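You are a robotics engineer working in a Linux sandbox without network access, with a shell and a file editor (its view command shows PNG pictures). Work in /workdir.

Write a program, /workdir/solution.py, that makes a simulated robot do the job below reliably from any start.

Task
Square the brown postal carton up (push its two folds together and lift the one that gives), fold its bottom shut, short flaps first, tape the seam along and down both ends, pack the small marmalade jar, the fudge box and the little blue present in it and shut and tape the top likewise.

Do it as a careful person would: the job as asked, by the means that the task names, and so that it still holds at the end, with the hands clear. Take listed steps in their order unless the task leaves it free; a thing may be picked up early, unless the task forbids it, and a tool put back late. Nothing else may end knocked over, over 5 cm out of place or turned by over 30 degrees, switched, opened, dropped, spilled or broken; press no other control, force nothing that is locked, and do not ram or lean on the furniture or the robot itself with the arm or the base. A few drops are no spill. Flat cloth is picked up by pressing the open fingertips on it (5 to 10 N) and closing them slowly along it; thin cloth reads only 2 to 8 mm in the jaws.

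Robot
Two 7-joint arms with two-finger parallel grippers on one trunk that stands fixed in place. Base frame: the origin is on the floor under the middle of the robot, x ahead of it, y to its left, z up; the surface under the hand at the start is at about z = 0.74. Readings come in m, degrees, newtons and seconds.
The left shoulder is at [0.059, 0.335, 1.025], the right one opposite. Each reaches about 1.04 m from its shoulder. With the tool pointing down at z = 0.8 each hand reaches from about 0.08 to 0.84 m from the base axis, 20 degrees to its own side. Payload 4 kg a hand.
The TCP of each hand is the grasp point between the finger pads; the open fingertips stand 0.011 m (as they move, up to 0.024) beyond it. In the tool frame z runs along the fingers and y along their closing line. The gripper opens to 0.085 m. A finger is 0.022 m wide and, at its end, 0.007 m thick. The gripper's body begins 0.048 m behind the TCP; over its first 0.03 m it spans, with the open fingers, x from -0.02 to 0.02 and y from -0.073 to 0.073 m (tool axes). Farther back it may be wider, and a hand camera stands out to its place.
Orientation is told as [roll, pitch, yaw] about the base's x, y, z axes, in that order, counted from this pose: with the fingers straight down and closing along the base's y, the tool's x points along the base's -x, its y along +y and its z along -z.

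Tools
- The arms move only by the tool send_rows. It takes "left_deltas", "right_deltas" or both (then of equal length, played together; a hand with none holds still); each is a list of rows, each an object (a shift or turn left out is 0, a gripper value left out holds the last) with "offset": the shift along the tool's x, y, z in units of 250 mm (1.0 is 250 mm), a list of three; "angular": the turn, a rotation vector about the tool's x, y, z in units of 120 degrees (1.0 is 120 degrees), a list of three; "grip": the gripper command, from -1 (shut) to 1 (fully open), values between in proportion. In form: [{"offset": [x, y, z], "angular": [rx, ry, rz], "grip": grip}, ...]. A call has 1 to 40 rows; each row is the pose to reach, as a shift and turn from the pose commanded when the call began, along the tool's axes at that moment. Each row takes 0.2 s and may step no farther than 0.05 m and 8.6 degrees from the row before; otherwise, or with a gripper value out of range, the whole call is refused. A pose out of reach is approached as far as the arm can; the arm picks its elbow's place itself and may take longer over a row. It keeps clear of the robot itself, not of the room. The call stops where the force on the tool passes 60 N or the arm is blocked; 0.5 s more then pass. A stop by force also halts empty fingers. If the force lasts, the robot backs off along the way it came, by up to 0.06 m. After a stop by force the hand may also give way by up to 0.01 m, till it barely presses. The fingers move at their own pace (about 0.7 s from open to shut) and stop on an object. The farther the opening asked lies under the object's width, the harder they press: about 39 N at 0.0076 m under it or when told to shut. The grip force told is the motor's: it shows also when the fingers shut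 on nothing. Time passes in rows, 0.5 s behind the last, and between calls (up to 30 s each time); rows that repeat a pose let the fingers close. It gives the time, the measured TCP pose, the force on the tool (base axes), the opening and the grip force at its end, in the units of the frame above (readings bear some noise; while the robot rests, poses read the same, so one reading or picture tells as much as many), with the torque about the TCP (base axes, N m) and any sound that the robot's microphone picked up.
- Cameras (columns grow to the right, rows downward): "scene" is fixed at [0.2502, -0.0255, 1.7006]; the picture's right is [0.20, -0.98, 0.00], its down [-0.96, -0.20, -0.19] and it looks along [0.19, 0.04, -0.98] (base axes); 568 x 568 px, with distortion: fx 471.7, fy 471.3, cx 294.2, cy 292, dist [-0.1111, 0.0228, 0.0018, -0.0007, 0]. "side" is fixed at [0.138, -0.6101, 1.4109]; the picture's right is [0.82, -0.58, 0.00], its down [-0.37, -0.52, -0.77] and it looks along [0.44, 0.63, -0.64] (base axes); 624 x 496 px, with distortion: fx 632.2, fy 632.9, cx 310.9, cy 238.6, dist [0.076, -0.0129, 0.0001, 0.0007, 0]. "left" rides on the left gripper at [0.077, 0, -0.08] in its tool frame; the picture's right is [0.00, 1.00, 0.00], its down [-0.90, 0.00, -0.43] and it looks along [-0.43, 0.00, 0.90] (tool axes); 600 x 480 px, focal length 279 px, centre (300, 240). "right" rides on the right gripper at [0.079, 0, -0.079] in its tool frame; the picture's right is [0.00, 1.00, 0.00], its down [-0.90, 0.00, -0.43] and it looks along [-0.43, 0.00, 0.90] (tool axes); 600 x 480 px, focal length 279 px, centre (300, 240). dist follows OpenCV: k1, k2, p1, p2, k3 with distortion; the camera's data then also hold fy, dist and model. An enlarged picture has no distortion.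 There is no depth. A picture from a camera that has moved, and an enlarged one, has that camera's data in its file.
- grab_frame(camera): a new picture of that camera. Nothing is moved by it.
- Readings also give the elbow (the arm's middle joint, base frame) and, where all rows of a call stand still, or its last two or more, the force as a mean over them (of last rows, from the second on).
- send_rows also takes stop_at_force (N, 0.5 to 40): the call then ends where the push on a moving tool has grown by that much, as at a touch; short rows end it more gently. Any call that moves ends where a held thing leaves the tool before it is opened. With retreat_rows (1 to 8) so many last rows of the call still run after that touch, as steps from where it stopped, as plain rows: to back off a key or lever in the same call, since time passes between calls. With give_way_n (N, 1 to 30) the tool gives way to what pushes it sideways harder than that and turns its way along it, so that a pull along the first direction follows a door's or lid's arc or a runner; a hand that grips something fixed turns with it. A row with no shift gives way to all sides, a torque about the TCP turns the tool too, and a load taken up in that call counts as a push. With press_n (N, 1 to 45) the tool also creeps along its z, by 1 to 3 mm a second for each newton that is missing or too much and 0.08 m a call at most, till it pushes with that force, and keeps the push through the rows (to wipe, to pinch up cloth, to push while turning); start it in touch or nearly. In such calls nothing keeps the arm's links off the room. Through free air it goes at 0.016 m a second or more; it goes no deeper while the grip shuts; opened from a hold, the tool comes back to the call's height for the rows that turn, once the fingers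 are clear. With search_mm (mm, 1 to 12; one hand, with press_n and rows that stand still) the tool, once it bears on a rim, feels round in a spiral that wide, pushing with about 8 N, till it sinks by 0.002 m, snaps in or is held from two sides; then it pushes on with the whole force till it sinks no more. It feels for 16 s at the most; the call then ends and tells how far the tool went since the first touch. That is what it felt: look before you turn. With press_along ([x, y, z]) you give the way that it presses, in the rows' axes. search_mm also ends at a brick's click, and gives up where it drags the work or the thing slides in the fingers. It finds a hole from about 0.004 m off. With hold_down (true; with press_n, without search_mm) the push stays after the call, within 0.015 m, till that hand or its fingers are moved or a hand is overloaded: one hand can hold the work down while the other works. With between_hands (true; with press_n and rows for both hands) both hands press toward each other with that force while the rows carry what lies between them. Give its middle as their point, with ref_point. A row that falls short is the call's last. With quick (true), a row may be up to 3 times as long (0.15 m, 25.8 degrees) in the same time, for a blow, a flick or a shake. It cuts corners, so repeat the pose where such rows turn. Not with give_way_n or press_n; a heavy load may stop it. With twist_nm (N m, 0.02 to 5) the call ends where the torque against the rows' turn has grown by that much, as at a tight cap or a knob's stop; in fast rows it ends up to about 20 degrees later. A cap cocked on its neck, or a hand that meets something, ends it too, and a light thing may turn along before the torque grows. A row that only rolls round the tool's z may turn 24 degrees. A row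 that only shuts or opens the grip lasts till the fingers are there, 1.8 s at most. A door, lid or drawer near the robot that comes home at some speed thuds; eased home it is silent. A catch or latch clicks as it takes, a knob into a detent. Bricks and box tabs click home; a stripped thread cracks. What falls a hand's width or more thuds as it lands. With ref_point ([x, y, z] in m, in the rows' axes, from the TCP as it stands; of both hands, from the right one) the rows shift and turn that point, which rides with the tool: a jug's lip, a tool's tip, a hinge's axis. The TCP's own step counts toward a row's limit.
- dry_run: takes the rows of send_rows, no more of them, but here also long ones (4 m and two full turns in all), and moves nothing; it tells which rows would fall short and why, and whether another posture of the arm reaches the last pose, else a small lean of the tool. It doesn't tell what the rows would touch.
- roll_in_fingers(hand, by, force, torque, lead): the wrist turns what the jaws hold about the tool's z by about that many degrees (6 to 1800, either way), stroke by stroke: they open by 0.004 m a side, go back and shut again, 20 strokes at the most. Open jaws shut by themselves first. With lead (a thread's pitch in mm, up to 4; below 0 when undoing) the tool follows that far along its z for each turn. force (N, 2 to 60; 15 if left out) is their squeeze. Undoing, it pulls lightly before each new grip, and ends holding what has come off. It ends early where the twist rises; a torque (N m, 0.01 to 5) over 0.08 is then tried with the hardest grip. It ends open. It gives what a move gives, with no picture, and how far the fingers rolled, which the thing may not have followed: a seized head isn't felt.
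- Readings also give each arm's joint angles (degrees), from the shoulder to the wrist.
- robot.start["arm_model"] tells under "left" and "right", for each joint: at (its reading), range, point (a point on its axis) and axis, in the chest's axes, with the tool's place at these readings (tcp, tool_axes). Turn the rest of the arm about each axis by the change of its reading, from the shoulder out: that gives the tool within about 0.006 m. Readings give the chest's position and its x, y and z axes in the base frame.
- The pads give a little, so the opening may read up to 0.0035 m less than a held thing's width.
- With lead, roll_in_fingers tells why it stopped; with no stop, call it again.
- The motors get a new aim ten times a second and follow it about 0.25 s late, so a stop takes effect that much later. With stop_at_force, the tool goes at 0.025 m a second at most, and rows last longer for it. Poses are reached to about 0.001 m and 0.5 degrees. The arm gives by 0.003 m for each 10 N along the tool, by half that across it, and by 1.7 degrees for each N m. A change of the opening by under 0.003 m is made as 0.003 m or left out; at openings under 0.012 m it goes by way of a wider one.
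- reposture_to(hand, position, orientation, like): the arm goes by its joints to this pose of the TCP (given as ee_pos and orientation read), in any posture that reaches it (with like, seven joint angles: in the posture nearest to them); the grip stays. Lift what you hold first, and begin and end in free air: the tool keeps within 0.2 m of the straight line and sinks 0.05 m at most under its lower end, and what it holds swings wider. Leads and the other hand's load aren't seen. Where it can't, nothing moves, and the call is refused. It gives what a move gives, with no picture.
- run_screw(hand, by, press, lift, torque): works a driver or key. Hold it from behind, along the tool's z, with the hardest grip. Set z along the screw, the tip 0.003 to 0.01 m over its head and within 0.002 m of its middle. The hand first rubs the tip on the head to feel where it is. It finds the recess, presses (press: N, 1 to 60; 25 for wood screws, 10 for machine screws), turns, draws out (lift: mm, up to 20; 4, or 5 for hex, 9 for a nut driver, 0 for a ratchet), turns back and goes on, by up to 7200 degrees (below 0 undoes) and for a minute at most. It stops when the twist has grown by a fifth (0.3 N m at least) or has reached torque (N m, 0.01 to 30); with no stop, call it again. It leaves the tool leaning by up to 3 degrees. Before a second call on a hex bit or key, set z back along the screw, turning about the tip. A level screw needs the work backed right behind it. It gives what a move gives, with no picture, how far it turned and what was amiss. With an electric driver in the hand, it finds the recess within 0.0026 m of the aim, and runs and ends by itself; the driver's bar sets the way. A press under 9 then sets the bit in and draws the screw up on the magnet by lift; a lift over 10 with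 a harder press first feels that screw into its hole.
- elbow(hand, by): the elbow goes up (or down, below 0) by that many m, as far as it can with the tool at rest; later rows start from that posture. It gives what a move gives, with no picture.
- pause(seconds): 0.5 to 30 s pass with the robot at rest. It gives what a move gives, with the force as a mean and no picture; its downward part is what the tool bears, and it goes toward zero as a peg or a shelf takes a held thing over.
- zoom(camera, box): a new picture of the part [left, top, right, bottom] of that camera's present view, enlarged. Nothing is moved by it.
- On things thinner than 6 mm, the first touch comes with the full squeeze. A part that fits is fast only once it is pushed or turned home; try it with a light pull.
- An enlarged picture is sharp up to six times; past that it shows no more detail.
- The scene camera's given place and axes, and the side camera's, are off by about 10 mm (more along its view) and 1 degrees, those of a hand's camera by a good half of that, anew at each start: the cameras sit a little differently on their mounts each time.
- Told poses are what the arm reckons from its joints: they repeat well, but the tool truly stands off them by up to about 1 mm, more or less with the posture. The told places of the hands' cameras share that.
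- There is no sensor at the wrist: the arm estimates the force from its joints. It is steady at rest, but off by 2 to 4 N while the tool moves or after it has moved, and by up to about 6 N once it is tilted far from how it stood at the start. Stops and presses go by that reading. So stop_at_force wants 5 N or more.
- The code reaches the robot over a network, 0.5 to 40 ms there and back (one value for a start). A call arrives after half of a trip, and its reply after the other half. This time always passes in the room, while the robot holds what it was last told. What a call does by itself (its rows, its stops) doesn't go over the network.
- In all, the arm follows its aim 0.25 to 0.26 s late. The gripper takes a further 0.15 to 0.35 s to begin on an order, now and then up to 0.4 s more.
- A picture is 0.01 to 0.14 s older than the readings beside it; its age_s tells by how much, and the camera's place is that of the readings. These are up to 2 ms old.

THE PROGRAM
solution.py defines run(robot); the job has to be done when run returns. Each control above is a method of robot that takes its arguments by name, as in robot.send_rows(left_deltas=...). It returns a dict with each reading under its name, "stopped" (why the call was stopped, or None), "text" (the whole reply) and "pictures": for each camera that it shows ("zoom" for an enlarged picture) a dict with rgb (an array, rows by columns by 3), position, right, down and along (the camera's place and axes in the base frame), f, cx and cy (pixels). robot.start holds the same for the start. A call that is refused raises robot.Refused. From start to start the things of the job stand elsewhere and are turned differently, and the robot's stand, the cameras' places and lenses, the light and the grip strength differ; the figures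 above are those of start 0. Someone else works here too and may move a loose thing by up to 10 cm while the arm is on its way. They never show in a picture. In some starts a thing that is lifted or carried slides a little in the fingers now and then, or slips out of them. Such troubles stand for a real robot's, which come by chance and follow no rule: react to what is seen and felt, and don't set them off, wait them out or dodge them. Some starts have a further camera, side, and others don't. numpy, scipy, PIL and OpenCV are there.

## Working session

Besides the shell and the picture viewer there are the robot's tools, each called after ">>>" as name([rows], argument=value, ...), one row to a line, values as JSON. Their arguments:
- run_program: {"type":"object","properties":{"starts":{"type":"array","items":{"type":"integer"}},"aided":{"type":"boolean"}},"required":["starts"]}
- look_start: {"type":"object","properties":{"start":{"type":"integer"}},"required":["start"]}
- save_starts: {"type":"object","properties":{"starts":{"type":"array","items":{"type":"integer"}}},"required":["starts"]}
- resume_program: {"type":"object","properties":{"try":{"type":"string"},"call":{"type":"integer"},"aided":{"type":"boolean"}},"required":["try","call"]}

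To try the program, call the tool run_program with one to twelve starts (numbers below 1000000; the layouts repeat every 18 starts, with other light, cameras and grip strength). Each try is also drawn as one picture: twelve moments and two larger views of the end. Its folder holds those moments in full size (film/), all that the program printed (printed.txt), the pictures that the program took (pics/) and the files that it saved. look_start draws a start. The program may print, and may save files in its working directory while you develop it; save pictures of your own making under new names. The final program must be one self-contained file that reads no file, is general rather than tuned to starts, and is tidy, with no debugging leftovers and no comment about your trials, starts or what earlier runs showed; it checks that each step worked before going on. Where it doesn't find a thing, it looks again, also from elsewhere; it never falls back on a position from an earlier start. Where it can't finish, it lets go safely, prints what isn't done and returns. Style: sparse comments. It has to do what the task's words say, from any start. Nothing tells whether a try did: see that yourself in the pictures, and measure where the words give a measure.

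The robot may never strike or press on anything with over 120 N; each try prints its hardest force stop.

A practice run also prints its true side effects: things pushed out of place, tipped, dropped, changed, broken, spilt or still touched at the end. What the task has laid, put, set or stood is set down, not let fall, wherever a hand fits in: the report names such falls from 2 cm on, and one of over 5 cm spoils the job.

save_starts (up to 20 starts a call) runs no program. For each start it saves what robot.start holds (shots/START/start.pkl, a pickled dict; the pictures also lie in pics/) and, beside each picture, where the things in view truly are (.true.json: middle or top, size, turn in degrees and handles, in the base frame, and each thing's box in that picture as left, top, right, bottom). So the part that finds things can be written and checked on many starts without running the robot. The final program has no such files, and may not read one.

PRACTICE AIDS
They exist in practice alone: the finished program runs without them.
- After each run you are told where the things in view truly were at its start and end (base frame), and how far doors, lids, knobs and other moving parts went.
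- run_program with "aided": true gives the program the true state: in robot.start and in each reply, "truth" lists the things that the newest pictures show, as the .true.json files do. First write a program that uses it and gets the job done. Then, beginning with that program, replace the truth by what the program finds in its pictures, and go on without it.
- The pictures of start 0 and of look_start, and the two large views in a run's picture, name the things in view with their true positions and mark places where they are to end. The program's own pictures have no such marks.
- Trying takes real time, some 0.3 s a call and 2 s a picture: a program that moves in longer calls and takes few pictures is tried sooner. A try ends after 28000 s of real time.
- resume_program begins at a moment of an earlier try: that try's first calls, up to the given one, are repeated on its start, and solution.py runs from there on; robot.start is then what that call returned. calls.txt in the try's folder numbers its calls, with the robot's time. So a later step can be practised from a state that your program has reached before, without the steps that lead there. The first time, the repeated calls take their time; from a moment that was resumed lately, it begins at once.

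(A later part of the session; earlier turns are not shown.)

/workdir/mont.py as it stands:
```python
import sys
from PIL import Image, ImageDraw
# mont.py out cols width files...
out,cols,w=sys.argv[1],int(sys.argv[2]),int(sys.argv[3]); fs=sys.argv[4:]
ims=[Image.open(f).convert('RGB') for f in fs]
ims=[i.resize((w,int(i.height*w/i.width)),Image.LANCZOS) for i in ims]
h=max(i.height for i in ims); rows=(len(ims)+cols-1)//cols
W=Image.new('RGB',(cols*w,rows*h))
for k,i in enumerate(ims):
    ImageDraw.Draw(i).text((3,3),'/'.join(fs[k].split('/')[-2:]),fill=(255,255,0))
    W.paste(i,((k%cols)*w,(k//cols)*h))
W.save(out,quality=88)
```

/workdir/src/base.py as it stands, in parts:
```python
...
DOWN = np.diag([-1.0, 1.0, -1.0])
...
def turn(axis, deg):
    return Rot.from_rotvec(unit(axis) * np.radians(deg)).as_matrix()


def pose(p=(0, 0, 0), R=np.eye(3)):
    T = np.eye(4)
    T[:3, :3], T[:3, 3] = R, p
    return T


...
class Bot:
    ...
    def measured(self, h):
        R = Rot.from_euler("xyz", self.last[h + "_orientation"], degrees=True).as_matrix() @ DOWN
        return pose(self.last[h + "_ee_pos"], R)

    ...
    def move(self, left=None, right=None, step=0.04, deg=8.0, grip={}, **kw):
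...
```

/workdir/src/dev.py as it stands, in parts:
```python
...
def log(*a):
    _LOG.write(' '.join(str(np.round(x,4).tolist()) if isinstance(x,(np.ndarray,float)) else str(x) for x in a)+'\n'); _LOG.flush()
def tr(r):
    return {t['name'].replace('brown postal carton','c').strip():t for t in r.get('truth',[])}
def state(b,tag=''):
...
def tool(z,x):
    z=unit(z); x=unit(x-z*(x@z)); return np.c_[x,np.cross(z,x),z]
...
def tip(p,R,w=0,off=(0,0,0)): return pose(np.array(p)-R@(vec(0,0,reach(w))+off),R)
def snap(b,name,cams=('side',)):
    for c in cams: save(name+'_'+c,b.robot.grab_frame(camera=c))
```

View /workdir/v/a.jpg

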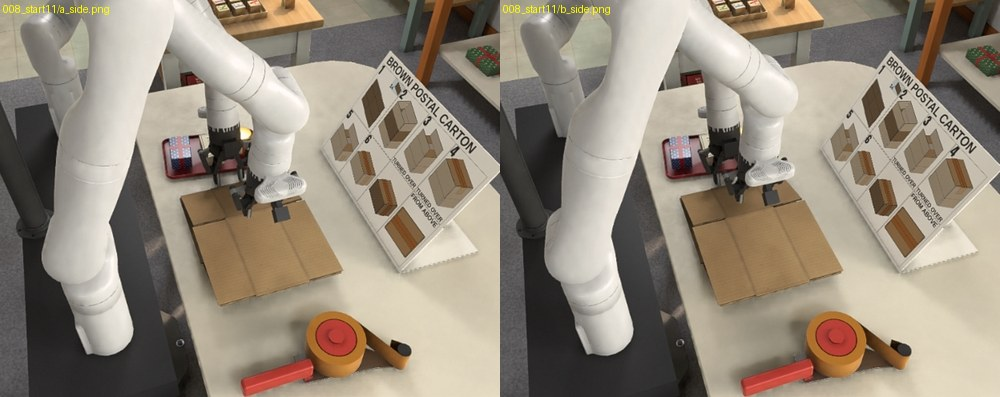

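```bash
cd /workdir; cat > src/x1.py <<'E'

def run(robot):
    b=Bot(robot)
    w=0.05
    RR=tool(turn(X,12)@-Z,-Y)
    def L(a,h,t):
        r=np.radians(a)
        return tip((0.4,-0.012-h*np.cos(r)+0.002*np.sin(r),0.7435+h*np.sin(r)),tool(turn(X,-t)@-Z,Y),w,(-0.011,0,0))
    Rr=lambda y,z,R=RR: tip((0.4,y,z),R,w,(-0.011,0,0))
    snap(b,'s',('scene',))
    def arc(a,d,dz=0):
        r=np.radians(a); return Rr(-0.222-0.15*np.cos(r)+d/2,0.7435+0.15*np.sin(r)+dz)
    for a in (70,80,90):
        b.move(left=L(0,0,12),right=arc(a,0.004),step=0.006); state(b,a)
    b.move(left=L(90,0.06,35),right=arc(90,-0.008,-0.01),step=0.006); state(b,a)
    snap(b,'a')
    for a in (100,110,120):
        b.move(left=L(a,0.06,a-55),right=arc(a,-0.008,-0.005),step=0.006); state(b,a)
    snap(b,'b')
    for a in (110,100,90,85,80,75,70,60):
        b.move(left=L(max(a,90),0.06,max(a,90)-55),right=arc(a,-0.008,-0.012),step=0.006); state(b,a)
    snap(b,'c')
    for i in range(3):
        b.last=robot.pause(seconds=10); state(b)
E
cat src/base.py src/dev.py src/x1.py > solution.py; sed -n 10,14p runs/008_start11/calls.txt
```

```text
10 20.5 s send_rows
11 22.0 s send_rows
12 23.5 s send_rows
13 25.0 s send_rows
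14 27.3 s send_rows
```

>>> resume_program(try="008_start11", call=13, aided=true)

```text
start 11: the program ran to its end; ended at 79 s after 22 calls; force stops 0; side effects: none; picture: runs/009_start11/film.png
truly, at the start (base frame, m): brown postal carton middle [0.4, -0.115, 0.742], turned -90.0 degrees; small marmalade jar middle [0.466, 0.098, 0.772], turned -97.0 degrees; brown postal carton inside top [0.35, -0.115, 0.818], turned -90.0 degrees; fudge box middle [0.387, 0.108, 0.76], turned -94.0 degrees; little blue present middle [0.308, 0.118, 0.762], turned -99.0 degrees; brown postal carton back top flap middle [0.494, -0.265, 0.751], turned to 0.0 degrees (shut 90.0, open 0.0); brown postal carton right top flap middle [0.49, -0.295, 0.744], turned to -0.0 degrees (shut 90.0, open 0.0); brown postal carton back wall middle [0.4, -0.265, 0.751], turned to 178.0 degrees (shut 90.0, open 0.0); brown postal carton right wall middle [0.4, -0.295, 0.744], turned to 2.0 degrees (shut 90.0, open 0.0); red present tray middle [0.387, 0.108, 0.746], turned -97.0 degrees; brown postal carton front top flap middle [0.494, -0.115, 0.742], turned to 0.0 degrees (shut 90.0, open 0.0); brown postal carton left top flap middle [0.49, -0.085, 0.748], turned to 0.0 degrees (shut 90.0, open 0.0); brown postal carton back bottom flap middle [0.306, -0.265, 0.751], turned to 0.0 degrees (shut 90.0, open 0.0); brown postal carton left wall middle [0.4, -0.085, 0.748], turned to 2.0 degrees (shut 90.0, open 0.0); brown postal carton right bottom flap middle [0.31, -0.295, 0.744], turned to -0.0 degrees (shut 90.0, open 0.0); carton leaflet middle [0.76, -0.17, 0.873], turned -90.0 degrees
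truly, at the end (base frame, m): brown postal carton middle [0.398, -0.128, 0.742], turned -90.0 degrees; small marmalade jar middle [0.466, 0.098, 0.772], turned -97.0 degrees; brown postal carton inside top [0.349, -0.129, 0.818], turned -90.0 degrees; fudge box middle [0.387, 0.109, 0.76], turned -94.0 degrees; little blue present middle [0.308, 0.118, 0.762], turned -99.0 degrees; brown postal carton left wall middle [0.398, -0.046, 0.815], turned to 71.3 degrees (shut 90.0, open 0.0); brown postal carton right wall middle [0.399, -0.259, 0.814], turned to 71.3 degrees (shut 90.0, open 0.0); brown postal carton left top flap middle [0.488, -0.045, 0.815], turned to -0.0 degrees (shut 90.0, open 0.0); brown postal carton left bottom flap middle [0.308, -0.046, 0.815], turned to -0.0 degrees (shut 90.0, open 0.0); brown postal carton right top flap middle [0.489, -0.259, 0.814], turned to -0.0 degrees (shut 90.0, open 0.0); brown postal carton right bottom flap middle [0.309, -0.259, 0.814], turned to -0.0 degrees (shut 90.0, open 0.0); red present tray middle [0.387, 0.108, 0.746], turned -97.0 degrees; brown postal carton back wall middle [0.399, -0.176, 0.888], turned to 108.7 degrees (shut 90.0, open 0.0); brown postal carton back top flap middle [0.492, -0.176, 0.888], turned to 0.0 degrees (shut 90.0, open 0.0); brown postal carton back bottom flap middle [0.305, -0.177, 0.888], turned to 0.0 degrees (shut 90.0, open 0.0); brown postal carton front top flap middle [0.492, -0.128, 0.742], turned to 0.1 degrees (shut 90.0, open 0.0)
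truly, parts that move: brown postal carton back top flap turns from 90 (shut) to 0 (open) degrees: 0 at the start, 0 to 0 on the way, 0 at the end; brown postal carton right top flap turns from 90 (shut) to 0 (open) degrees: -0 at the start, -0 to -0 on the way, -0 at the end; brown postal carton back wall turns from 90 (shut) to 0 (open) degrees: 178 at the start, 52.2 to 178 on the way, 108.7 at the end; brown postal carton right wall turns from 90 (shut) to 0 (open) degrees: 2 at the start, 2 to 127.8 on the way, 71.3 at the end; brown postal carton front top flap turns from 90 (shut) to 0 (open) degrees: 0 at the start, 0 to 0.1 on the way, 0.1 at the end; brown postal carton left top flap turns from 90 (shut) to 0 (open) degrees: 0 at the start, 0 to 0 on the way, -0 at the end; brown postal carton back bottom flap turns from 90 (shut) to 0 (open) degrees: 0 at the start, 0 to 0 on the way, 0 at the end; brown postal carton left wall turns from 90 (shut) to 0 (open) degrees: 2 at the start, 2 to 127.8 on the way, 71.3 at the end
```

```bash
cd /workdir; R=$(ls -d runs/* | tail -1); cut -c1-200 $R/log.txt; python3 mont.py v/a.jpg 3 500 $R/[abc]_side.png
```

```text
70 t=26.6 C[0.401, -0.119, 0.743] y-90.0 t0 bbf=0 btf=0 bw=107 fbf=0 lbf=0 ltf=0 lw=72 rbf=0 rtf=0 rw=72 FL[2.1, 7.0, 4.3] FR[3.7, -5.7, 4.1]
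80 t=28.1 C[0.4, -0.12, 0.743] y-91.0 t1 bbf=0 btf=0 bw=98 fbf=0 lbf=0 ltf=0 lw=81 rbf=0 rtf=0 rw=81 FL[2.2, 10.1, 3.9] FR[1.8, -7.9, 1.4]
90 t=29.6 C[0.401, -0.162, 0.747] y-91.0 t1 bbf=0 btf=0 bw=73 fbf=0 lbf=0 ltf=0 lw=106 rbf=0 rtf=0 rw=106 FL[0.7, 14.6, 3.4] FR[2.4, -15.8, -0.2]
90 t=32.4 C[0.399, -0.15, 0.742] y-90.0 t0 bbf=0 btf=0 bw=76 ftf=0 lbf=0 ltf=0 lw=103 rbf=0 rtf=0 rw=103 FL[-0.5, 0.6, -1.1] FR[0.8, 2.0, 14.7]
100 t=34.0 C[0.399, -0.141, 0.742] y-90.0 t0 bbf=0 btf=0 bw=70 ftf=0 lbf=0 ltf=0 lw=109 rbf=0 rtf=0 rw=109 FL[0.8, -3.4, 2.4] FR[0.9, -1.6, 3.6]
110 t=35.5 C[0.399, -0.135, 0.742] y-90.0 t0 bbf=0 btf=0 bw=63 ftf=0 lbf=0 ltf=0 lw=117 rbf=0 rtf=0 rw=117 FL[1.7, -3.8, 1.7] FR[1.9, -0.4, 1.7]
120 t=37.0 C[0.398, -0.131, 0.746] y-90.0 t2 bbf=0 btf=0 bw=52 ftf=0 lbf=0 ltf=0 lw=127 rbf=0 rtf=0 rw=127 FL[1.0, -1.3, 34.8] FR[-0.5, -4.1, 1.1]
110 t=38.5 C[0.399, -0.136, 0.742] y-90.0 t0 bbf=0 btf=0 bw=60 fbf=0 lbf=0 ltf=0 lw=119 rbf=0 rtf=0 rw=119 FL[2.4, -2.0, 1.5] FR[-0.2, -1.4, 1.7]
100 t=40.1 C[0.398, -0.132, 0.742] y-90.0 t0 bbf=0 btf=0 bw=72 ftf=0 lbf=0 ltf=0 lw=107 rbf=0 rtf=0 rw=107 FL[0.6, -1.9, -0.8] FR[1.9, -0.5, 1.3]
90 t=41.6 C[0.399, -0.129, 0.742] y-90.0 t0 bbf=0 btf=0 bw=84 ftf=0 lbf=0 ltf=0 lw=95 rbf=0 rtf=0 rw=95 FL[1.8, -0.9, 2.0] FR[1.1, -1.8, 1.0]
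85 t=42.7 C[0.398, -0.129, 0.742] y-90.0 t0 bbf=0 btf=0 bw=89 ftf=0 lbf=0 ltf=0 lw=90 rbf=0 rtf=0 rw=90 FL[1.9, -0.9, 1.7] FR[0.7, -2.0, 0.4]
80 t=43.8 C[0.398, -0.129, 0.742] y-90.0 t0 bbf=0 btf=0 bw=95 ftf=0 lbf=0 ltf=0 lw=84 rbf=0 rtf=0 rw=84 FL[2.0, -0.9, 1.7] FR[3.3, -0.8, 0.0]
75 t=44.9 C[0.398, -0.128, 0.742] y-90.0 t0 bbf=0 btf=0 bw=100 ftf=0 lbf=0 ltf=0 lw=79 rbf=0 rtf=0 rw=79 FL[2.0, -0.8, 1.7] FR[-1.0, 0.3, 0.1]
70 t=46.0 C[0.398, -0.128, 0.742] y-90.0 t0 bbf=0 btf=0 bw=106 ftf=0 lbf=0 ltf=0 lw=74 rbf=0 rtf=0 rw=74 FL[1.9, -0.8, 1.8] FR[-1.2, -0.3, 0.1]
60 t=47.5 C[0.398, -0.128, 0.742] y-90.0 t0 bbf=0 btf=0 bw=108 ftf=0 lbf=0 ltf=0 lw=71 rbf=0 rtf=0 rw=71 FL[1.5, -0.8, 1.8] FR[0.9, 0.0, -0.1]
 t=58.1 C[0.398, -0.128, 0.742] y-90.0 t0 bbf=0 btf=0 bw=108 ftf=0 lbf=0 ltf=0 lw=71 rbf=0 rtf=0 rw=71 FL[1.5, -0.8, 1.9] FR[0.8, 0.0, -0.1]
 t=68.6 C[0.398, -0.128, 0.742] y-90.0 t0 bbf=0 btf=0 bw=108 ftf=0 lbf=0 ltf=0 lw=71 rbf=0 rtf=0 rw=71 FL[1.6, -0.8, 1.8] FR[0.8, 0.0, 0.0]
 t=79.1 C[0.398, -0.128, 0.742] y-90.0 t0 bbf=0 btf=0 bw=108 ftf=0 lbf=0 ltf=0 lw=71 rbf=0 rtf=0 rw=71 FL[1.5, -0.7, 1.9] FR[0.8, 0.0, 0.0]
```

View /workdir/v/a.jpg

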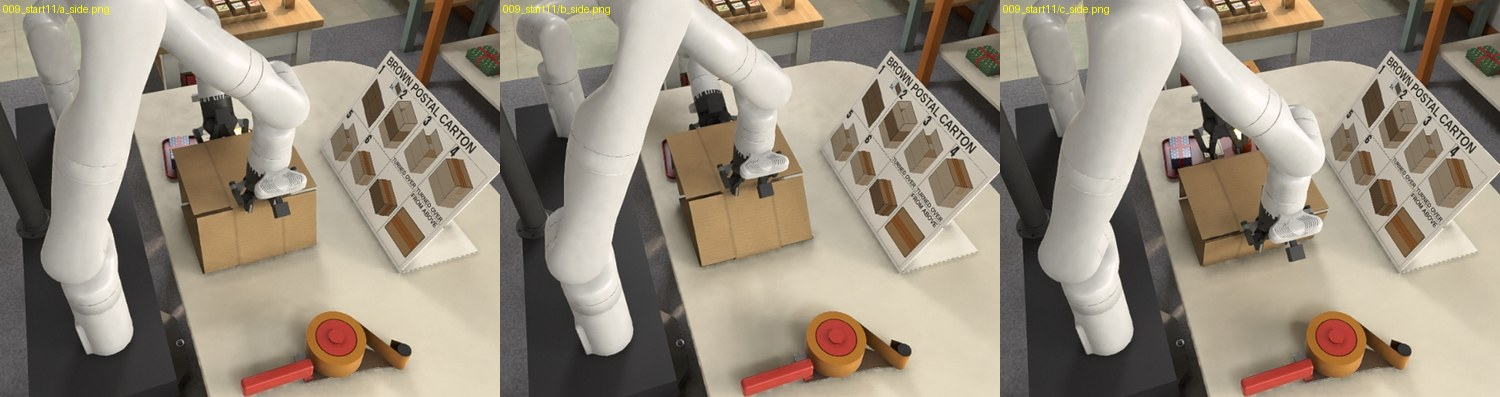

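```bash
cd /workdir
cat > rect.py <<'E'
import pickle,numpy as np,cv2
def proj(p,P):
    d=np.asarray(P,float)-p['position']; x,y,z=d@p['right'],d@p['down'],d@p['along']
    x=x/z;y=y/z
    if p.get('dist') is not None:
        k1,k2,p1,p2,k3=p['dist']; r=x*x+y*y; s=1+k1*r+k2*r*r
        x,y=x*s+2*p1*x*y+p2*(r+2*x*x),y*s+p1*(r+2*y*y)+2*p2*x*y
    return np.stack([p['f']*x+p['cx'],p.get('fy',p['f'])*y+p['cy']],-1)
def back(p,u,v,z):
    d=np.array(p['along'])+(u-p['cx'])/p['f']*np.array(p['right'])+(v-p['cy'])/p['f']*np.array(p['down'])
    return np.array(p['position'])+d*(z-p['position'][2])/d[2]
E
python3 -c "
from rect import *
L=lambda n:pickle.load(open('runs/004_start11/%s.pkl'%n,'rb'))
p=L('g1')
for n,u,v in (('roller c',268,374),('roller l',198,374),('roller r',338,374),('blade in',352,263),('blade tip',408,306),('plate corner',422,310)): print(n,back(p,u,v,0.795).round(4))
p=L('g2')
for n,u,v,z in (('roll c',344,304,.793),('roll l',248,304,.793),('roll r',440,304,.793),('h l',279,100,.787),('h r',315,100,.787),('h end',296,203,.787)): print(n,back(p,u,v,z).round(4))
p=L('g0')
for n,u,v,z in (('hub bottom',420,84,.793),('roll l',303,10,.793)): print(n,back(p,u,v,z).round(4))
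ims=[]
for n in ('g5','g7','g3'):
  p=L(n); im=cv2.resize(p['rgb'][...,::-1],None,fx=2,fy=2)
  for P in [(0.5622,-0.5607,z) for z in (.743,.795)]+[(0.5505,-0.538,z) for z in (.743,.795)]+[(x,y,z) for x in(.267,.385) for y in (-.538,-.516) for z in(.751,.787)]:
    cv2.circle(im,tuple((proj(p,P)*2).astype(int)),4,(255,0,0),-1)
  ims.append(im[0:900,200:900])
cv2.imwrite('v/a.jpg',cv2.resize(np.hstack(ims),None,fx=.75,fy=.75))
"
```

```text
roller c [ 0.5638 -0.5544  0.795 ]
roller l [ 0.5638 -0.5657  0.795 ]
roller r [ 0.5639 -0.5431  0.795 ]
blade in [ 0.5462 -0.5409  0.795 ]
blade tip [ 0.553  -0.5319  0.795 ]
plate corner [ 0.5536 -0.5297  0.795 ]
roll c [ 0.4572 -0.4956  0.793 ]
roll l [ 0.4571 -0.5472  0.793 ]
roll r [ 0.4573 -0.444   0.793 ]
h l [ 0.3526 -0.5298  0.787 ]
h r [ 0.3526 -0.5115  0.787 ]
h end [ 0.4037 -0.5213  0.787 ]
hub bottom [ 0.5003 -0.4948  0.793 ]
roll l [ 0.4706 -0.5477  0.793 ]
```

View /workdir/v/a.jpg

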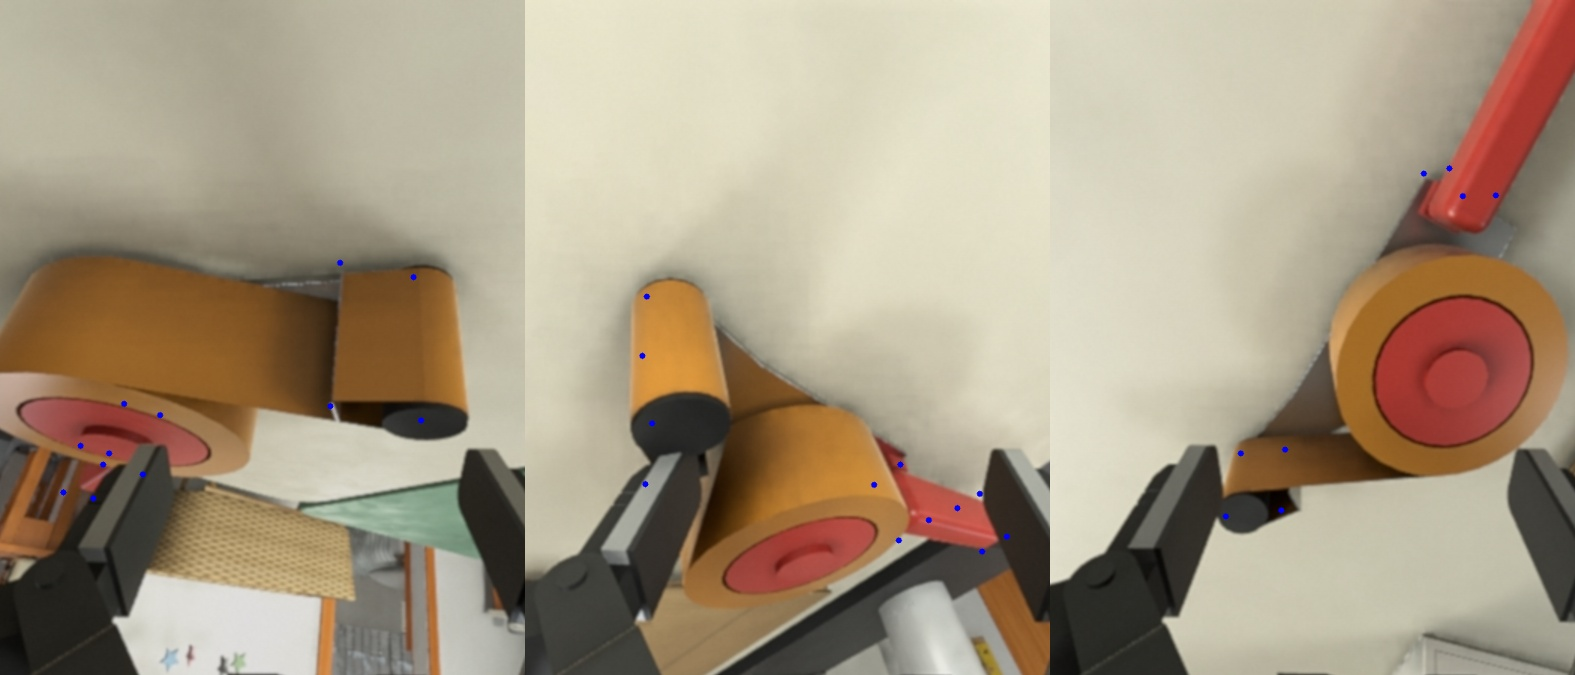

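```bash
cd /workdir; cat >> src/dev.py <<'E'
def gun(b,tag=''):
    r=b.last; T=tr(r); g=T.get('red tape gun',{})
    s='%s t=%.1f gun %s y%s t%s h%s FR%s TR%s op%.4f ff%s q%s'%(tag,r['clock'],g.get('centre'),g.get('yaw'),g.get('tilt'),g.get('handles'),r['right_wrist_force'],r['right_torque'],r['right_opening'],r['right_finger_force'],np.round(r['right_joint angles']).astype(int).tolist())
    if g: s+=' inhand %s'%(np.linalg.inv(b.measured('right'))@np.r_[g['centre'],1])[:3].round(3).tolist()
    for k in r:
        if 'reach' in k or 'sound' in k or 'heard' in k: s+=' !%s:%s'%(k,r[k])
    if r['stopped']: s+=' STOP '+r['stopped']
    s+=' '+str([T[n] for n in T if 'tape' in n and 'gun' not in n])
    log(s)
E
cat > src/x1.py <<'E'

def run(robot):
    b=Bot(robot)
    G0=pose((0.562,-0.561,0.769))
    H=pose((-0.185,0.034,0.004),tool(-Z,X))
    T=G0@H
    up=lambda T,h: pose(T[:3,3]+h*Z,T[:3,:3])
    b.move(right=[pose((0.4,-0.5,1.0),turn(Z,-a)@DOWN) for a in (90,180)],grip={'right':0.06})
    snap(b,'s',('scene',))
    b.move(right=[up(T,0.08)]); b.move(right=T,step=0.015); gun(b)
    b.move(right=[T]*3,grip={'right':0}); gun(b)
    b.move(right=up(T,0.03),step=0.005); gun(b)
    b.move(right=up(T,0.3)); gun(b); snap(b,'a')
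    def G(x,z,lean,y=-0.28):
        return pose((x,y,z),turn(Y,-lean)@np.c_[-Z,X,-Y])@H
    b.move(right=pose((0.45,-0.35,1.1),turn(Z,-270)@DOWN)); gun(b)
    b.move(right=G(0.5,0.85,0)); gun(b); snap(b,'b')
    RL=tool(turn(X,-45)@-Z,-Y)
    b.move(left=[pose((0.42,0.1,1.0),turn(Z,90)@DOWN),tip((0.42,-0.12,0.77),RL,0.085)])
    b.move(left=tip((0.42,-0.12,0.745),RL,0.085),step=0.003); state(b)
    b.move(right=G(0.5,0.77,0)); gun(b); snap(b,'c',('left',))
    b.move(right=G(0.5,0.75,0),step=0.001,stop_at_force=8); gun(b); snap(b,'d',('left',))
    z=(b.cmd['right']@np.linalg.inv(H))[2,3]-0.002; log(z)
    for x in (0.5,0.49,0.47,0.44,0.40):
        b.move(right=G(x,z,0),step=0.005); gun(b,x)
    snap(b,'e',('left','side'))
    for dz in (0.005,0.02,0.04):
        b.move(right=G(0.4-dz,z+dz,0),step=0.005); gun(b,dz)
    snap(b,'f',('left','side')); state(b)
E
cat src/base.py src/dev.py src/x1.py > solution.py
```

```text
(no output)
```

>>> run_program(starts=[11], aided=true)

```text
start 11: the program ran to its end; ended at 44 s after 30 calls; force stops 0; side effects: parcel left is still touched; parcel left top is still touched; parcel gun is still touched; picture: runs/010_start11/film.png
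truly, at the start (base frame, m): brown postal carton middle [0.4, -0.115, 0.742], turned -90.0 degrees; small marmalade jar middle [0.466, 0.098, 0.772], turned -97.0 degrees; brown postal carton inside top [0.35, -0.115, 0.818], turned -90.0 degrees; fudge box middle [0.387, 0.108, 0.76], turned -94.0 degrees; little blue present middle [0.308, 0.118, 0.762], turned -99.0 degrees; brown postal carton back top flap middle [0.494, -0.265, 0.751], turned to 0.0 degrees (shut 90.0, open 0.0); brown postal carton right top flap middle [0.49, -0.295, 0.744], turned to -0.0 degrees (shut 90.0, open 0.0); brown postal carton back wall middle [0.4, -0.265, 0.751], turned to 178.0 degrees (shut 90.0, open 0.0); brown postal carton right wall middle [0.4, -0.295, 0.744], turned to 2.0 degrees (shut 90.0, open 0.0); red present tray middle [0.387, 0.108, 0.746], turned -97.0 degrees; brown postal carton front top flap middle [0.494, -0.115, 0.742], turned to 0.0 degrees (shut 90.0, open 0.0); brown postal carton left top flap middle [0.49, -0.085, 0.748], turned to 0.0 degrees (shut 90.0, open 0.0); brown postal carton back bottom flap middle [0.306, -0.265, 0.751], turned to 0.0 degrees (shut 90.0, open 0.0); brown postal carton left wall middle [0.4, -0.085, 0.748], turned to 2.0 degrees (shut 90.0, open 0.0); brown postal carton right bottom flap middle [0.31, -0.295, 0.744], turned to -0.0 degrees (shut 90.0, open 0.0); carton leaflet middle [0.76, -0.17, 0.873], turned -90.0 degrees
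truly, at the end (base frame, m): small marmalade jar middle [0.466, 0.098, 0.772], turned -97.0 degrees; brown postal carton inside top [0.351, -0.116, 0.818], turned -90.0 degrees; fudge box middle [0.387, 0.108, 0.76], turned -94.0 degrees; little blue present middle [0.308, 0.118, 0.762], turned -99.0 degrees; brown postal carton left wall middle [0.4, -0.086, 0.748], turned to 2.0 degrees (shut 90.0, open 0.0); brown postal carton left top flap middle [0.49, -0.086, 0.748], turned to 0.3 degrees (shut 90.0, open 0.0); brown postal carton front top flap middle [0.494, -0.116, 0.742], turned to -0.0 degrees (shut 90.0, open 0.0); red tape gun middle [0.411, -0.253, 0.927], turned 90.0 degrees; brown postal carton left bottom flap middle [0.31, -0.086, 0.748], turned to 0.0 degrees (shut 90.0, open 0.0); brown postal carton front bottom flap middle [0.307, -0.116, 0.742], turned to 0.0 degrees (shut 90.0, open 0.0); brown postal carton back wall middle [0.4, -0.266, 0.751], turned to 178.0 degrees (shut 90.0, open 0.0); brown postal carton back top flap middle [0.494, -0.266, 0.751], turned to 0.0 degrees (shut 90.0, open 0.0); brown postal carton back bottom flap middle [0.307, -0.266, 0.751], turned to 0.0 degrees (shut 90.0, open 0.0); red present tray middle [0.387, 0.108, 0.746], turned -97.0 degrees; carton leaflet middle [0.76, -0.17, 0.873], turned -90.0 degrees
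truly, parts that move: brown postal carton back top flap turns from 90 (shut) to 0 (open) degrees: 0 at the start, 0 to 0 on the way, 0 at the end; brown postal carton right top flap turns from 90 (shut) to 0 (open) degrees: -0 at the start, -0 to -0 on the way, -0 at the end; brown postal carton back wall turns from 90 (shut) to 0 (open) degrees: 178 at the start, 178 to 178 on the way, 178 at the end; brown postal carton right wall turns from 90 (shut) to 0 (open) degrees: 2 at the start, 2 to 2 on the way, 2 at the end; brown postal carton front top flap turns from 90 (shut) to 0 (open) degrees: 0 at the start, 0 to 0 on the way, -0 at the end; brown postal carton left top flap turns from 90 (shut) to 0 (open) degrees: 0 at the start, 0 to 0.3 on the way, 0.3 at the end; brown postal carton back bottom flap turns from 90 (shut) to 0 (open) degrees: 0 at the start, 0 to 0 on the way, 0 at the end; brown postal carton left wall turns from 90 (shut) to 0 (open) degrees: 2 at the start, 2 to 2 on the way, 2 at the end
```

```bash
cd /workdir; R=$(ls -d runs/* | tail -1); cut -c1-330 $R/log.txt; python3 mont.py v/a.jpg 3 500 $R/[bf]_side.png $R/*_left.png
```

```text
 t=8.9 gun [0.42, -0.51, 0.769] y0.0 t0 h[[0.326, -0.527, 0.769]] FR[0.9, -0.8, 0.9] TR[0.24, -0.02, -0.14] op0.0604 ff0.1 q[-40, 36, -10, 120, 14, 25, 18] inhand [0.044, -0.016, 0.003] []
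 t=10.9 gun [0.42, -0.509, 0.769] y0.0 t0 h[[0.326, -0.526, 0.769]] FR[0.9, -1.2, 0.7] TR[0.19, -0.12, -0.24] op0.0220 ff22.8 q[-40, 36, -10, 120, 14, 25, 18] inhand [0.044, -0.017, 0.003] []
 t=12.6 gun [0.422, -0.509, 0.793] y0.0 t10 h[[0.33, -0.526, 0.809]] FR[1.7, 0.0, -1.3] TR[0.05, 0.24, -0.02] op0.0220 ff22.7 q[-41, 32, -12, 119, 13, 30, 20] inhand [0.045, -0.017, 0.01] []
 t=14.6 gun [0.423, -0.509, 1.043] y0.0 t38 h[[0.349, -0.527, 1.1]] FR[1.0, -0.5, -5.4] TR[0.11, 0.36, -0.1] op0.0220 ff22.8 q[-46, 10, -16, 91, 3, 80, 29] inhand [0.047, -0.018, 0.03] []
 t=17.6 gun [0.467, -0.396, 1.07] y-89.0 t38 h[[0.449, -0.322, 1.127]] FR[-0.1, -0.6, -4.1] TR[0.46, -0.02, -0.11] op0.0220 ff22.4 q[-19, 12, -20, 84, 4, 85, -90] inhand [0.046, -0.017, 0.03] []
 t=20.5 gun [0.551, -0.255, 0.989] y90.0 t127 h[[0.533, -0.311, 1.063]] FR[-1.8, -2.3, -0.9] TR[-0.77, -0.11, -0.5] op0.0220 ff22.8 q[-46, 58, -30, 85, -52, 92, -46] inhand [0.046, -0.017, 0.03] []
 t=27.5 C[0.4, -0.115, 0.742] y-90.0 t0 bbf=0 btf=0 bw=178 fbf=0 ftf=0 lbf=0 ltf=0 lw=2 rtf=0 rw=2 FL[-0.2, 4.2, 27.8] FR[-0.6, -1.5, -2.2]
 t=28.4 gun [0.55, -0.253, 0.909] y90.0 t128 h[[0.533, -0.311, 0.983]] FR[-1.6, -2.5, -1.4] TR[-0.54, -0.27, -0.53] op0.0220 ff22.6 q[-44, 66, -27, 85, -50, 89, -39] inhand [0.046, -0.017, 0.031] []
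 t=33.0 gun [0.55, -0.253, 0.889] y90.0 t128 h[[0.533, -0.311, 0.963]] FR[0.5, -3.2, -2.6] TR[-0.48, -0.22, -0.13] op0.0220 ff22.9 q[-44, 69, -26, 84, -49, 88, -38] inhand [0.046, -0.017, 0.031] []
0.748
0.5 t=33.8 gun [0.551, -0.254, 0.887] y90.0 t128 h[[0.533, -0.311, 0.961]] FR[-0.6, -3.7, -1.8] TR[-0.56, -0.24, -0.26] op0.0220 ff23.1 q[-44, 69, -26, 84, -49, 89, -38] inhand [0.046, -0.017, 0.03] []
0.49 t=34.7 gun [0.541, -0.254, 0.887] y90.0 t128 h[[0.523, -0.311, 0.961]] FR[-0.4, -4.1, -1.5] TR[-0.58, -0.2, -0.23] op0.0220 ff22.3 q[-45, 68, -26, 86, -49, 88, -36] inhand [0.046, -0.018, 0.03] []
0.47 t=36.0 gun [0.521, -0.254, 0.887] y90.0 t128 h[[0.503, -0.311, 0.961]] FR[-0.9, -2.4, -3.1] TR[-0.32, -0.17, -0.31] op0.0220 ff22.6 q[-46, 67, -26, 90, -48, 87, -34] inhand [0.046, -0.018, 0.03] []
0.44 t=37.7 gun [0.49, -0.254, 0.887] y90.0 t128 h[[0.473, -0.311, 0.961]] FR[-1.1, -1.4, -2.6] TR[-0.47, -0.16, -0.38] op0.0220 ff22.7 q[-48, 66, -25, 95, -47, 86, -31] inhand [0.046, -0.017, 0.03] []
0.4 t=39.8 gun [0.45, -0.254, 0.887] y90.0 t128 h[[0.433, -0.311, 0.961]] FR[-1.5, -1.7, -2.6] TR[-0.46, -0.13, -0.43] op0.0220 ff22.6 q[-52, 64, -25, 102, -45, 84, -27] inhand [0.046, -0.017, 0.03] []
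0.005 t=40.8 gun [0.446, -0.254, 0.892] y90.0 t128 h[[0.429, -0.311, 0.966]] FR[0.4, -4.1, -2.3] TR[-0.5, -0.19, -0.21] op0.0220 ff22.6 q[-52, 63, -25, 103, -45, 84, -26] inhand [0.046, -0.017, 0.03] []
0.02 t=42.3 gun [0.43, -0.254, 0.907] y90.0 t128 h[[0.413, -0.311, 0.981]] FR[-1.4, -1.1, -3.9] TR[-0.3, -0.12, -0.46] op0.0220 ff22.8 q[-54, 61, -25, 106, -45, 84, -26] inhand [0.046, -0.017, 0.03] []
0.04 t=44.0 gun [0.411, -0.253, 0.927] y90.0 t128 h[[0.393, -0.311, 1.001]] FR[-0.5, -2.5, -2.7] TR[-0.41, -0.17, -0.3] op0.0220 ff22.6 q[-56, 57, -25, 110, -45, 85, -26] inhand [0.046, -0.018, 0.031] []
 t=44.0 bbf=0 btf=0 bw=178 fbf=0 ftf=0 lbf=0 ltf=0 lw=2 FL[0.7, 2.3, 27.1] FR[-0.5, -2.5, -2.7]
```

View /workdir/v/a.jpg

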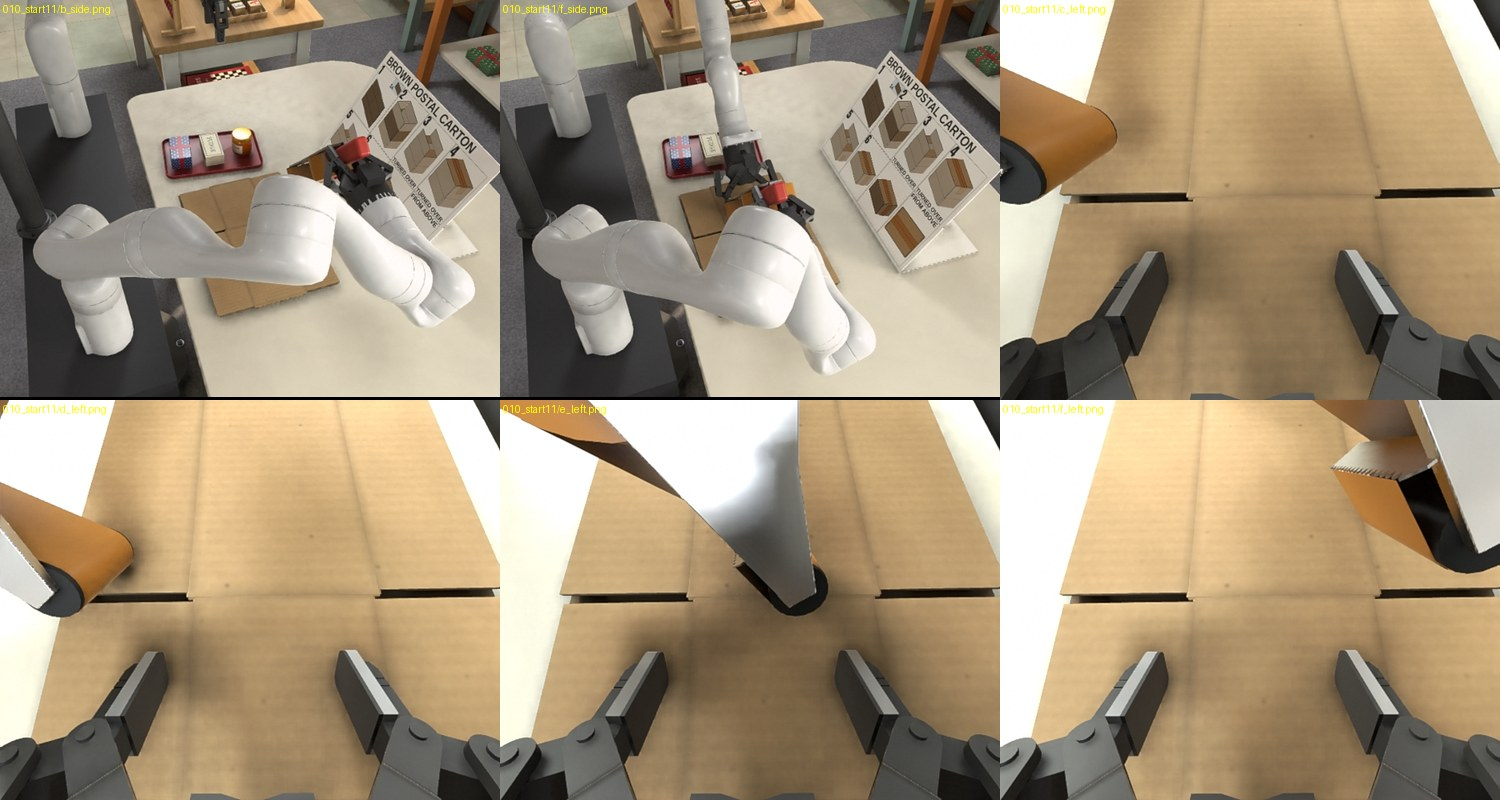

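```bash
cd /workdir; sed -n 9,16p runs/010_start11/calls.txt; cat > src/x1.py <<'E'

def run(robot):
    b=Bot(robot)
    H=np.linalg.inv(pose((0.158,0.034,0.1174),turn(Y,-38)@np.diag([1.,-1,-1])))
    def G(x,z,lean,y=-0.24):
        return pose((x,y,z),turn(Y,-lean)@np.c_[-Z,X,-Y])@H
    b.move(right=G(0.5,0.85,0)); gun(b); snap(b,'b')
    RL=tool(turn(X,-65)@-Z,-Y)
    b.move(left=[pose((0.42,0.1,1.0),turn(Z,90)@DOWN),tip((0.41,-0.12,0.77),RL,0.085)])
    b.move(left=tip((0.41,-0.12,0.757),RL,0.085),step=0.003); state(b)
    b.move(right=G(0.5,0.78,0)); gun(b); snap(b,'c',('left',))
    b.move(right=G(0.5,0.75,0),step=0.001,stop_at_force=8); gun(b); snap(b,'d',('left',))
    z=(b.cmd['right']@np.linalg.inv(H))[2,3]-0.002; log(z)
    for x in (0.5,0.49,0.47,0.44,0.42):
        b.move(right=G(x,z,0),step=0.005); gun(b,x)
    snap(b,'e',('left','side'))
    for dz in (0.005,0.02,0.04):
        b.move(right=G(0.42-dz,z+dz,0),step=0.005); gun(b,dz)
    snap(b,'f',('left','side')); state(b)
    for l in (-10,-20,-30,-40):
        b.move(right=G(0.38,z+0.04-l/2000,l),step=0.005,deg=2); gun(b,l)
        snap(b,'g%d'%-l,('left',))
E
cat src/base.py src/dev.py src/x1.py > solution.py
```

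```text
9 14.7 s grab_frame
10 17.6 s send_rows
11 20.5 s send_rows
12 20.5 s grab_frame
13 25.2 s send_rows
14 27.5 s send_rows
15 28.4 s send_rows
16 28.5 s grab_frame
```

>>> resume_program(try="010_start11", call=11, aided=true)

```text
start 11: the program ran to its end; ended at 52 s after 28 calls; force stops 0; side effects: parcel left is still touched; parcel left top is still touched; parcel gun is still touched; picture: runs/011_start11/film.png
truly, at the start (base frame, m): brown postal carton middle [0.4, -0.115, 0.742], turned -90.0 degrees; small marmalade jar middle [0.466, 0.098, 0.772], turned -97.0 degrees; brown postal carton inside top [0.35, -0.115, 0.818], turned -90.0 degrees; fudge box middle [0.387, 0.108, 0.76], turned -94.0 degrees; little blue present middle [0.308, 0.118, 0.762], turned -99.0 degrees; brown postal carton back top flap middle [0.494, -0.265, 0.751], turned to 0.0 degrees (shut 90.0, open 0.0); brown postal carton right top flap middle [0.49, -0.295, 0.744], turned to -0.0 degrees (shut 90.0, open 0.0); brown postal carton back wall middle [0.4, -0.265, 0.751], turned to 178.0 degrees (shut 90.0, open 0.0); brown postal carton right wall middle [0.4, -0.295, 0.744], turned to 2.0 degrees (shut 90.0, open 0.0); red present tray middle [0.387, 0.108, 0.746], turned -97.0 degrees; brown postal carton front top flap middle [0.494, -0.115, 0.742], turned to 0.0 degrees (shut 90.0, open 0.0); brown postal carton left top flap middle [0.49, -0.085, 0.748], turned to 0.0 degrees (shut 90.0, open 0.0); brown postal carton back bottom flap middle [0.306, -0.265, 0.751], turned to 0.0 degrees (shut 90.0, open 0.0); brown postal carton left wall middle [0.4, -0.085, 0.748], turned to 2.0 degrees (shut 90.0, open 0.0); brown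 postal carton right bottom flap middle [0.31, -0.295, 0.744], turned to -0.0 degrees (shut 90.0, open 0.0); carton leaflet middle [0.76, -0.17, 0.873], turned -90.0 degrees
truly, at the end (base frame, m): small marmalade jar middle [0.466, 0.098, 0.772], turned -97.0 degrees; brown postal carton inside top [0.35, -0.115, 0.818], turned -90.0 degrees; fudge box middle [0.387, 0.108, 0.76], turned -94.0 degrees; little blue present middle [0.308, 0.118, 0.762], turned -99.0 degrees; brown postal carton left wall middle [0.4, -0.085, 0.748], turned to 2.0 degrees (shut 90.0, open 0.0); red tape gun middle [0.511, -0.24, 0.897], turned -180.0 degrees; brown postal carton left top flap middle [0.49, -0.085, 0.748], turned to 0.0 degrees (shut 90.0, open 0.0); brown postal carton front top flap middle [0.494, -0.115, 0.742], turned to 0.0 degrees (shut 90.0, open 0.0); brown postal carton left bottom flap middle [0.31, -0.085, 0.748], turned to 0.0 degrees (shut 90.0, open 0.0); brown postal carton front bottom flap middle [0.306, -0.115, 0.742], turned to 0.0 degrees (shut 90.0, open 0.0); brown postal carton back wall middle [0.4, -0.265, 0.751], turned to 178.0 degrees (shut 90.0, open 0.0); brown postal carton back top flap middle [0.494, -0.265, 0.751], turned to 0.5 degrees (shut 90.0, open 0.0); brown postal carton right wall middle [0.4, -0.295, 0.744], turned to 2.0 degrees (shut 90.0, open 0.0); brown postal carton back bottom flap middle [0.306, -0.265, 0.751], turned to 0.0 degrees (shut 90.0, open 0.0); brown postal carton right top flap middle [0.49, -0.295, 0.744], turned to -0.1 degrees (shut 90.0, open 0.0); brown postal carton right bottom flap middle [0.31, -0.295, 0.744], turned to -0.0 degrees (shut 90.0, open 0.0)
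truly, parts that move: brown postal carton back top flap turns from 90 (shut) to 0 (open) degrees: 0 at the start, 0 to 0.5 on the way, 0.5 at the end; brown postal carton right top flap turns from 90 (shut) to 0 (open) degrees: -0 at the start, -0.1 to -0 on the way, -0.1 at the end; brown postal carton back wall turns from 90 (shut) to 0 (open) degrees: 178 at the start, 178 to 178 on the way, 178 at the end; brown postal carton right wall turns from 90 (shut) to 0 (open) degrees: 2 at the start, 2 to 2 on the way, 2 at the end; brown postal carton front top flap turns from 90 (shut) to 0 (open) degrees: 0 at the start, 0 to 0 on the way, 0 at the end; brown postal carton left top flap turns from 90 (shut) to 0 (open) degrees: 0 at the start, 0 to 0 on the way, 0 at the end; brown postal carton back bottom flap turns from 90 (shut) to 0 (open) degrees: 0 at the start, 0 to 0 on the way, 0 at the end; brown postal carton left wall turns from 90 (shut) to 0 (open) degrees: 2 at the start, 2 to 2 on the way, 2 at the end
stopped: stopped in row 20 (right hand): the force on the tool changed by as much as was asked; the commanded pose now lies on the row's line, as far along as the tool got
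```

```bash
cd /workdir; R=$(ls -d runs/* | tail -1); cut -c1-330 $R/log.txt | sed 's/ h\[\[[^]]*\]\]//; s/op0.022. ff2...//'; python3 mont.py v/a.jpg 3 500 $R/[d-f]_left.png $R/g[124]0_left.png
```

```text
 t=22.0 gun [0.551, -0.24, 0.991] y94.0 t91 FR[-1.0, -2.1, -4.5] TR[0.2, -0.24, -0.29]  q[-32, 34, -22, 86, -40, 79, -64] inhand [0.046, -0.017, 0.03] []
 t=28.6 C[0.4, -0.115, 0.742] y-90.0 t0 bbf=0 btf=0 bw=178 fbf=0 ftf=0 lbf=0 ltf=0 lw=2 rtf=0 rw=2 FL[1.9, -1.2, 8.2] FR[0.5, -2.5, -2.2]
 t=29.5 gun [0.551, -0.238, 0.921] y100.0 t91 FR[1.2, -1.8, -3.3] TR[0.09, 0.02, -0.07]  q[-31, 39, -22, 91, -40, 71, -57] inhand [0.046, -0.018, 0.031] []
 t=34.1 gun [0.55, -0.237, 0.906] y113.0 t91 FR[1.3, -1.9, -0.5] TR[-0.14, 0.0, 0.0]  q[-31, 40, -21, 92, -40, 69, -56] inhand [0.045, -0.017, 0.031] STOP stopped in row 20 (right hand): the force on the tool changed by as much as was asked; the commanded pose now lies on the row's line, 
0.7621
0.5 t=34.8 gun [0.551, -0.239, 0.906] y126.0 t90 FR[1.6, -0.5, 3.8] TR[-0.05, 0.19, 0.06]  q[-31, 40, -21, 92, -40, 69, -56] inhand [0.045, -0.017, 0.03] []
0.49 t=35.8 gun [0.542, -0.241, 0.906] y91.0 t90 FR[1.7, -1.2, 5.1] TR[-0.01, 0.11, 0.01]  q[-31, 39, -21, 94, -40, 69, -55] inhand [0.046, -0.017, 0.03] []
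0.47 t=37.1 gun [0.522, -0.241, 0.906] y101.0 t90 FR[0.0, -2.7, 5.3] TR[0.17, -0.14, -0.27]  q[-33, 37, -21, 98, -41, 68, -53] inhand [0.046, -0.017, 0.031] []
0.44 t=38.8 gun [0.492, -0.24, 0.906] y107.0 t90 FR[0.8, -1.5, 6.1] TR[0.1, 0.0, -0.17]  q[-35, 35, -22, 104, -42, 67, -50] inhand [0.046, -0.017, 0.031] []
0.42 t=40.1 gun [0.472, -0.241, 0.906] y109.0 t90 FR[2.6, -0.4, 8.0] TR[-0.05, 0.16, 0.01]  q[-36, 33, -22, 107, -42, 66, -48] inhand [0.046, -0.017, 0.03] []
0.005 t=41.1 gun [0.467, -0.241, 0.908] y76.0 t90 FR[1.7, -2.3, -3.4] TR[0.21, 0.0, 0.04]  q[-37, 32, -22, 108, -42, 66, -48] inhand [0.046, -0.018, 0.03] []
0.02 t=42.6 gun [0.451, -0.24, 0.923] y67.0 t90 FR[0.6, -2.2, -2.8] TR[0.07, 0.05, -0.08]  q[-38, 29, -22, 110, -42, 68, -48] inhand [0.046, -0.017, 0.031] []
0.04 t=44.3 gun [0.431, -0.24, 0.943] y73.0 t90 FR[0.8, -1.2, -2.5] TR[0.04, 0.0, -0.07]  q[-40, 25, -22, 112, -43, 71, -48] inhand [0.046, -0.017, 0.031] []
 t=44.3 bbf=0 btf=0 bw=178 fbf=0 ftf=0 lbf=0 ltf=0 lw=2 rbf=0 rtf=0 rw=2 FL[1.5, -1.7, 2.3] FR[0.8, -1.2, -2.5]
-10 t=46.3 gun [0.456, -0.24, 0.937] y180.0 t90 FR[0.5, -2.3, -2.8] TR[0.08, -0.12, -0.07]  q[-33, 32, -20, 101, -39, 76, -62] inhand [0.046, -0.018, 0.031] []
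-20 t=48.2 gun [0.477, -0.24, 0.927] y-180.0 t90 FR[0.6, -1.2, -2.6] TR[-0.04, -0.25, -0.05]  q[-28, 40, -17, 89, -36, 84, -74] inhand [0.046, -0.018, 0.031] []
-30 t=50.2 gun [0.496, -0.24, 0.914] y-180.0 t90 FR[-1.8, -2.7, -2.3] TR[0.04, -0.58, -0.44]  q[-24, 48, -17, 78, -35, 91, -84] inhand [0.045, -0.017, 0.031] []
-40 t=52.1 gun [0.511, -0.24, 0.897] y-180.0 t90 FR[-0.3, -1.2, -1.6] TR[-0.22, -0.54, -0.24]  q[-21, 57, -15, 66, -35, 99, -94] inhand [0.046, -0.017, 0.031] []
```

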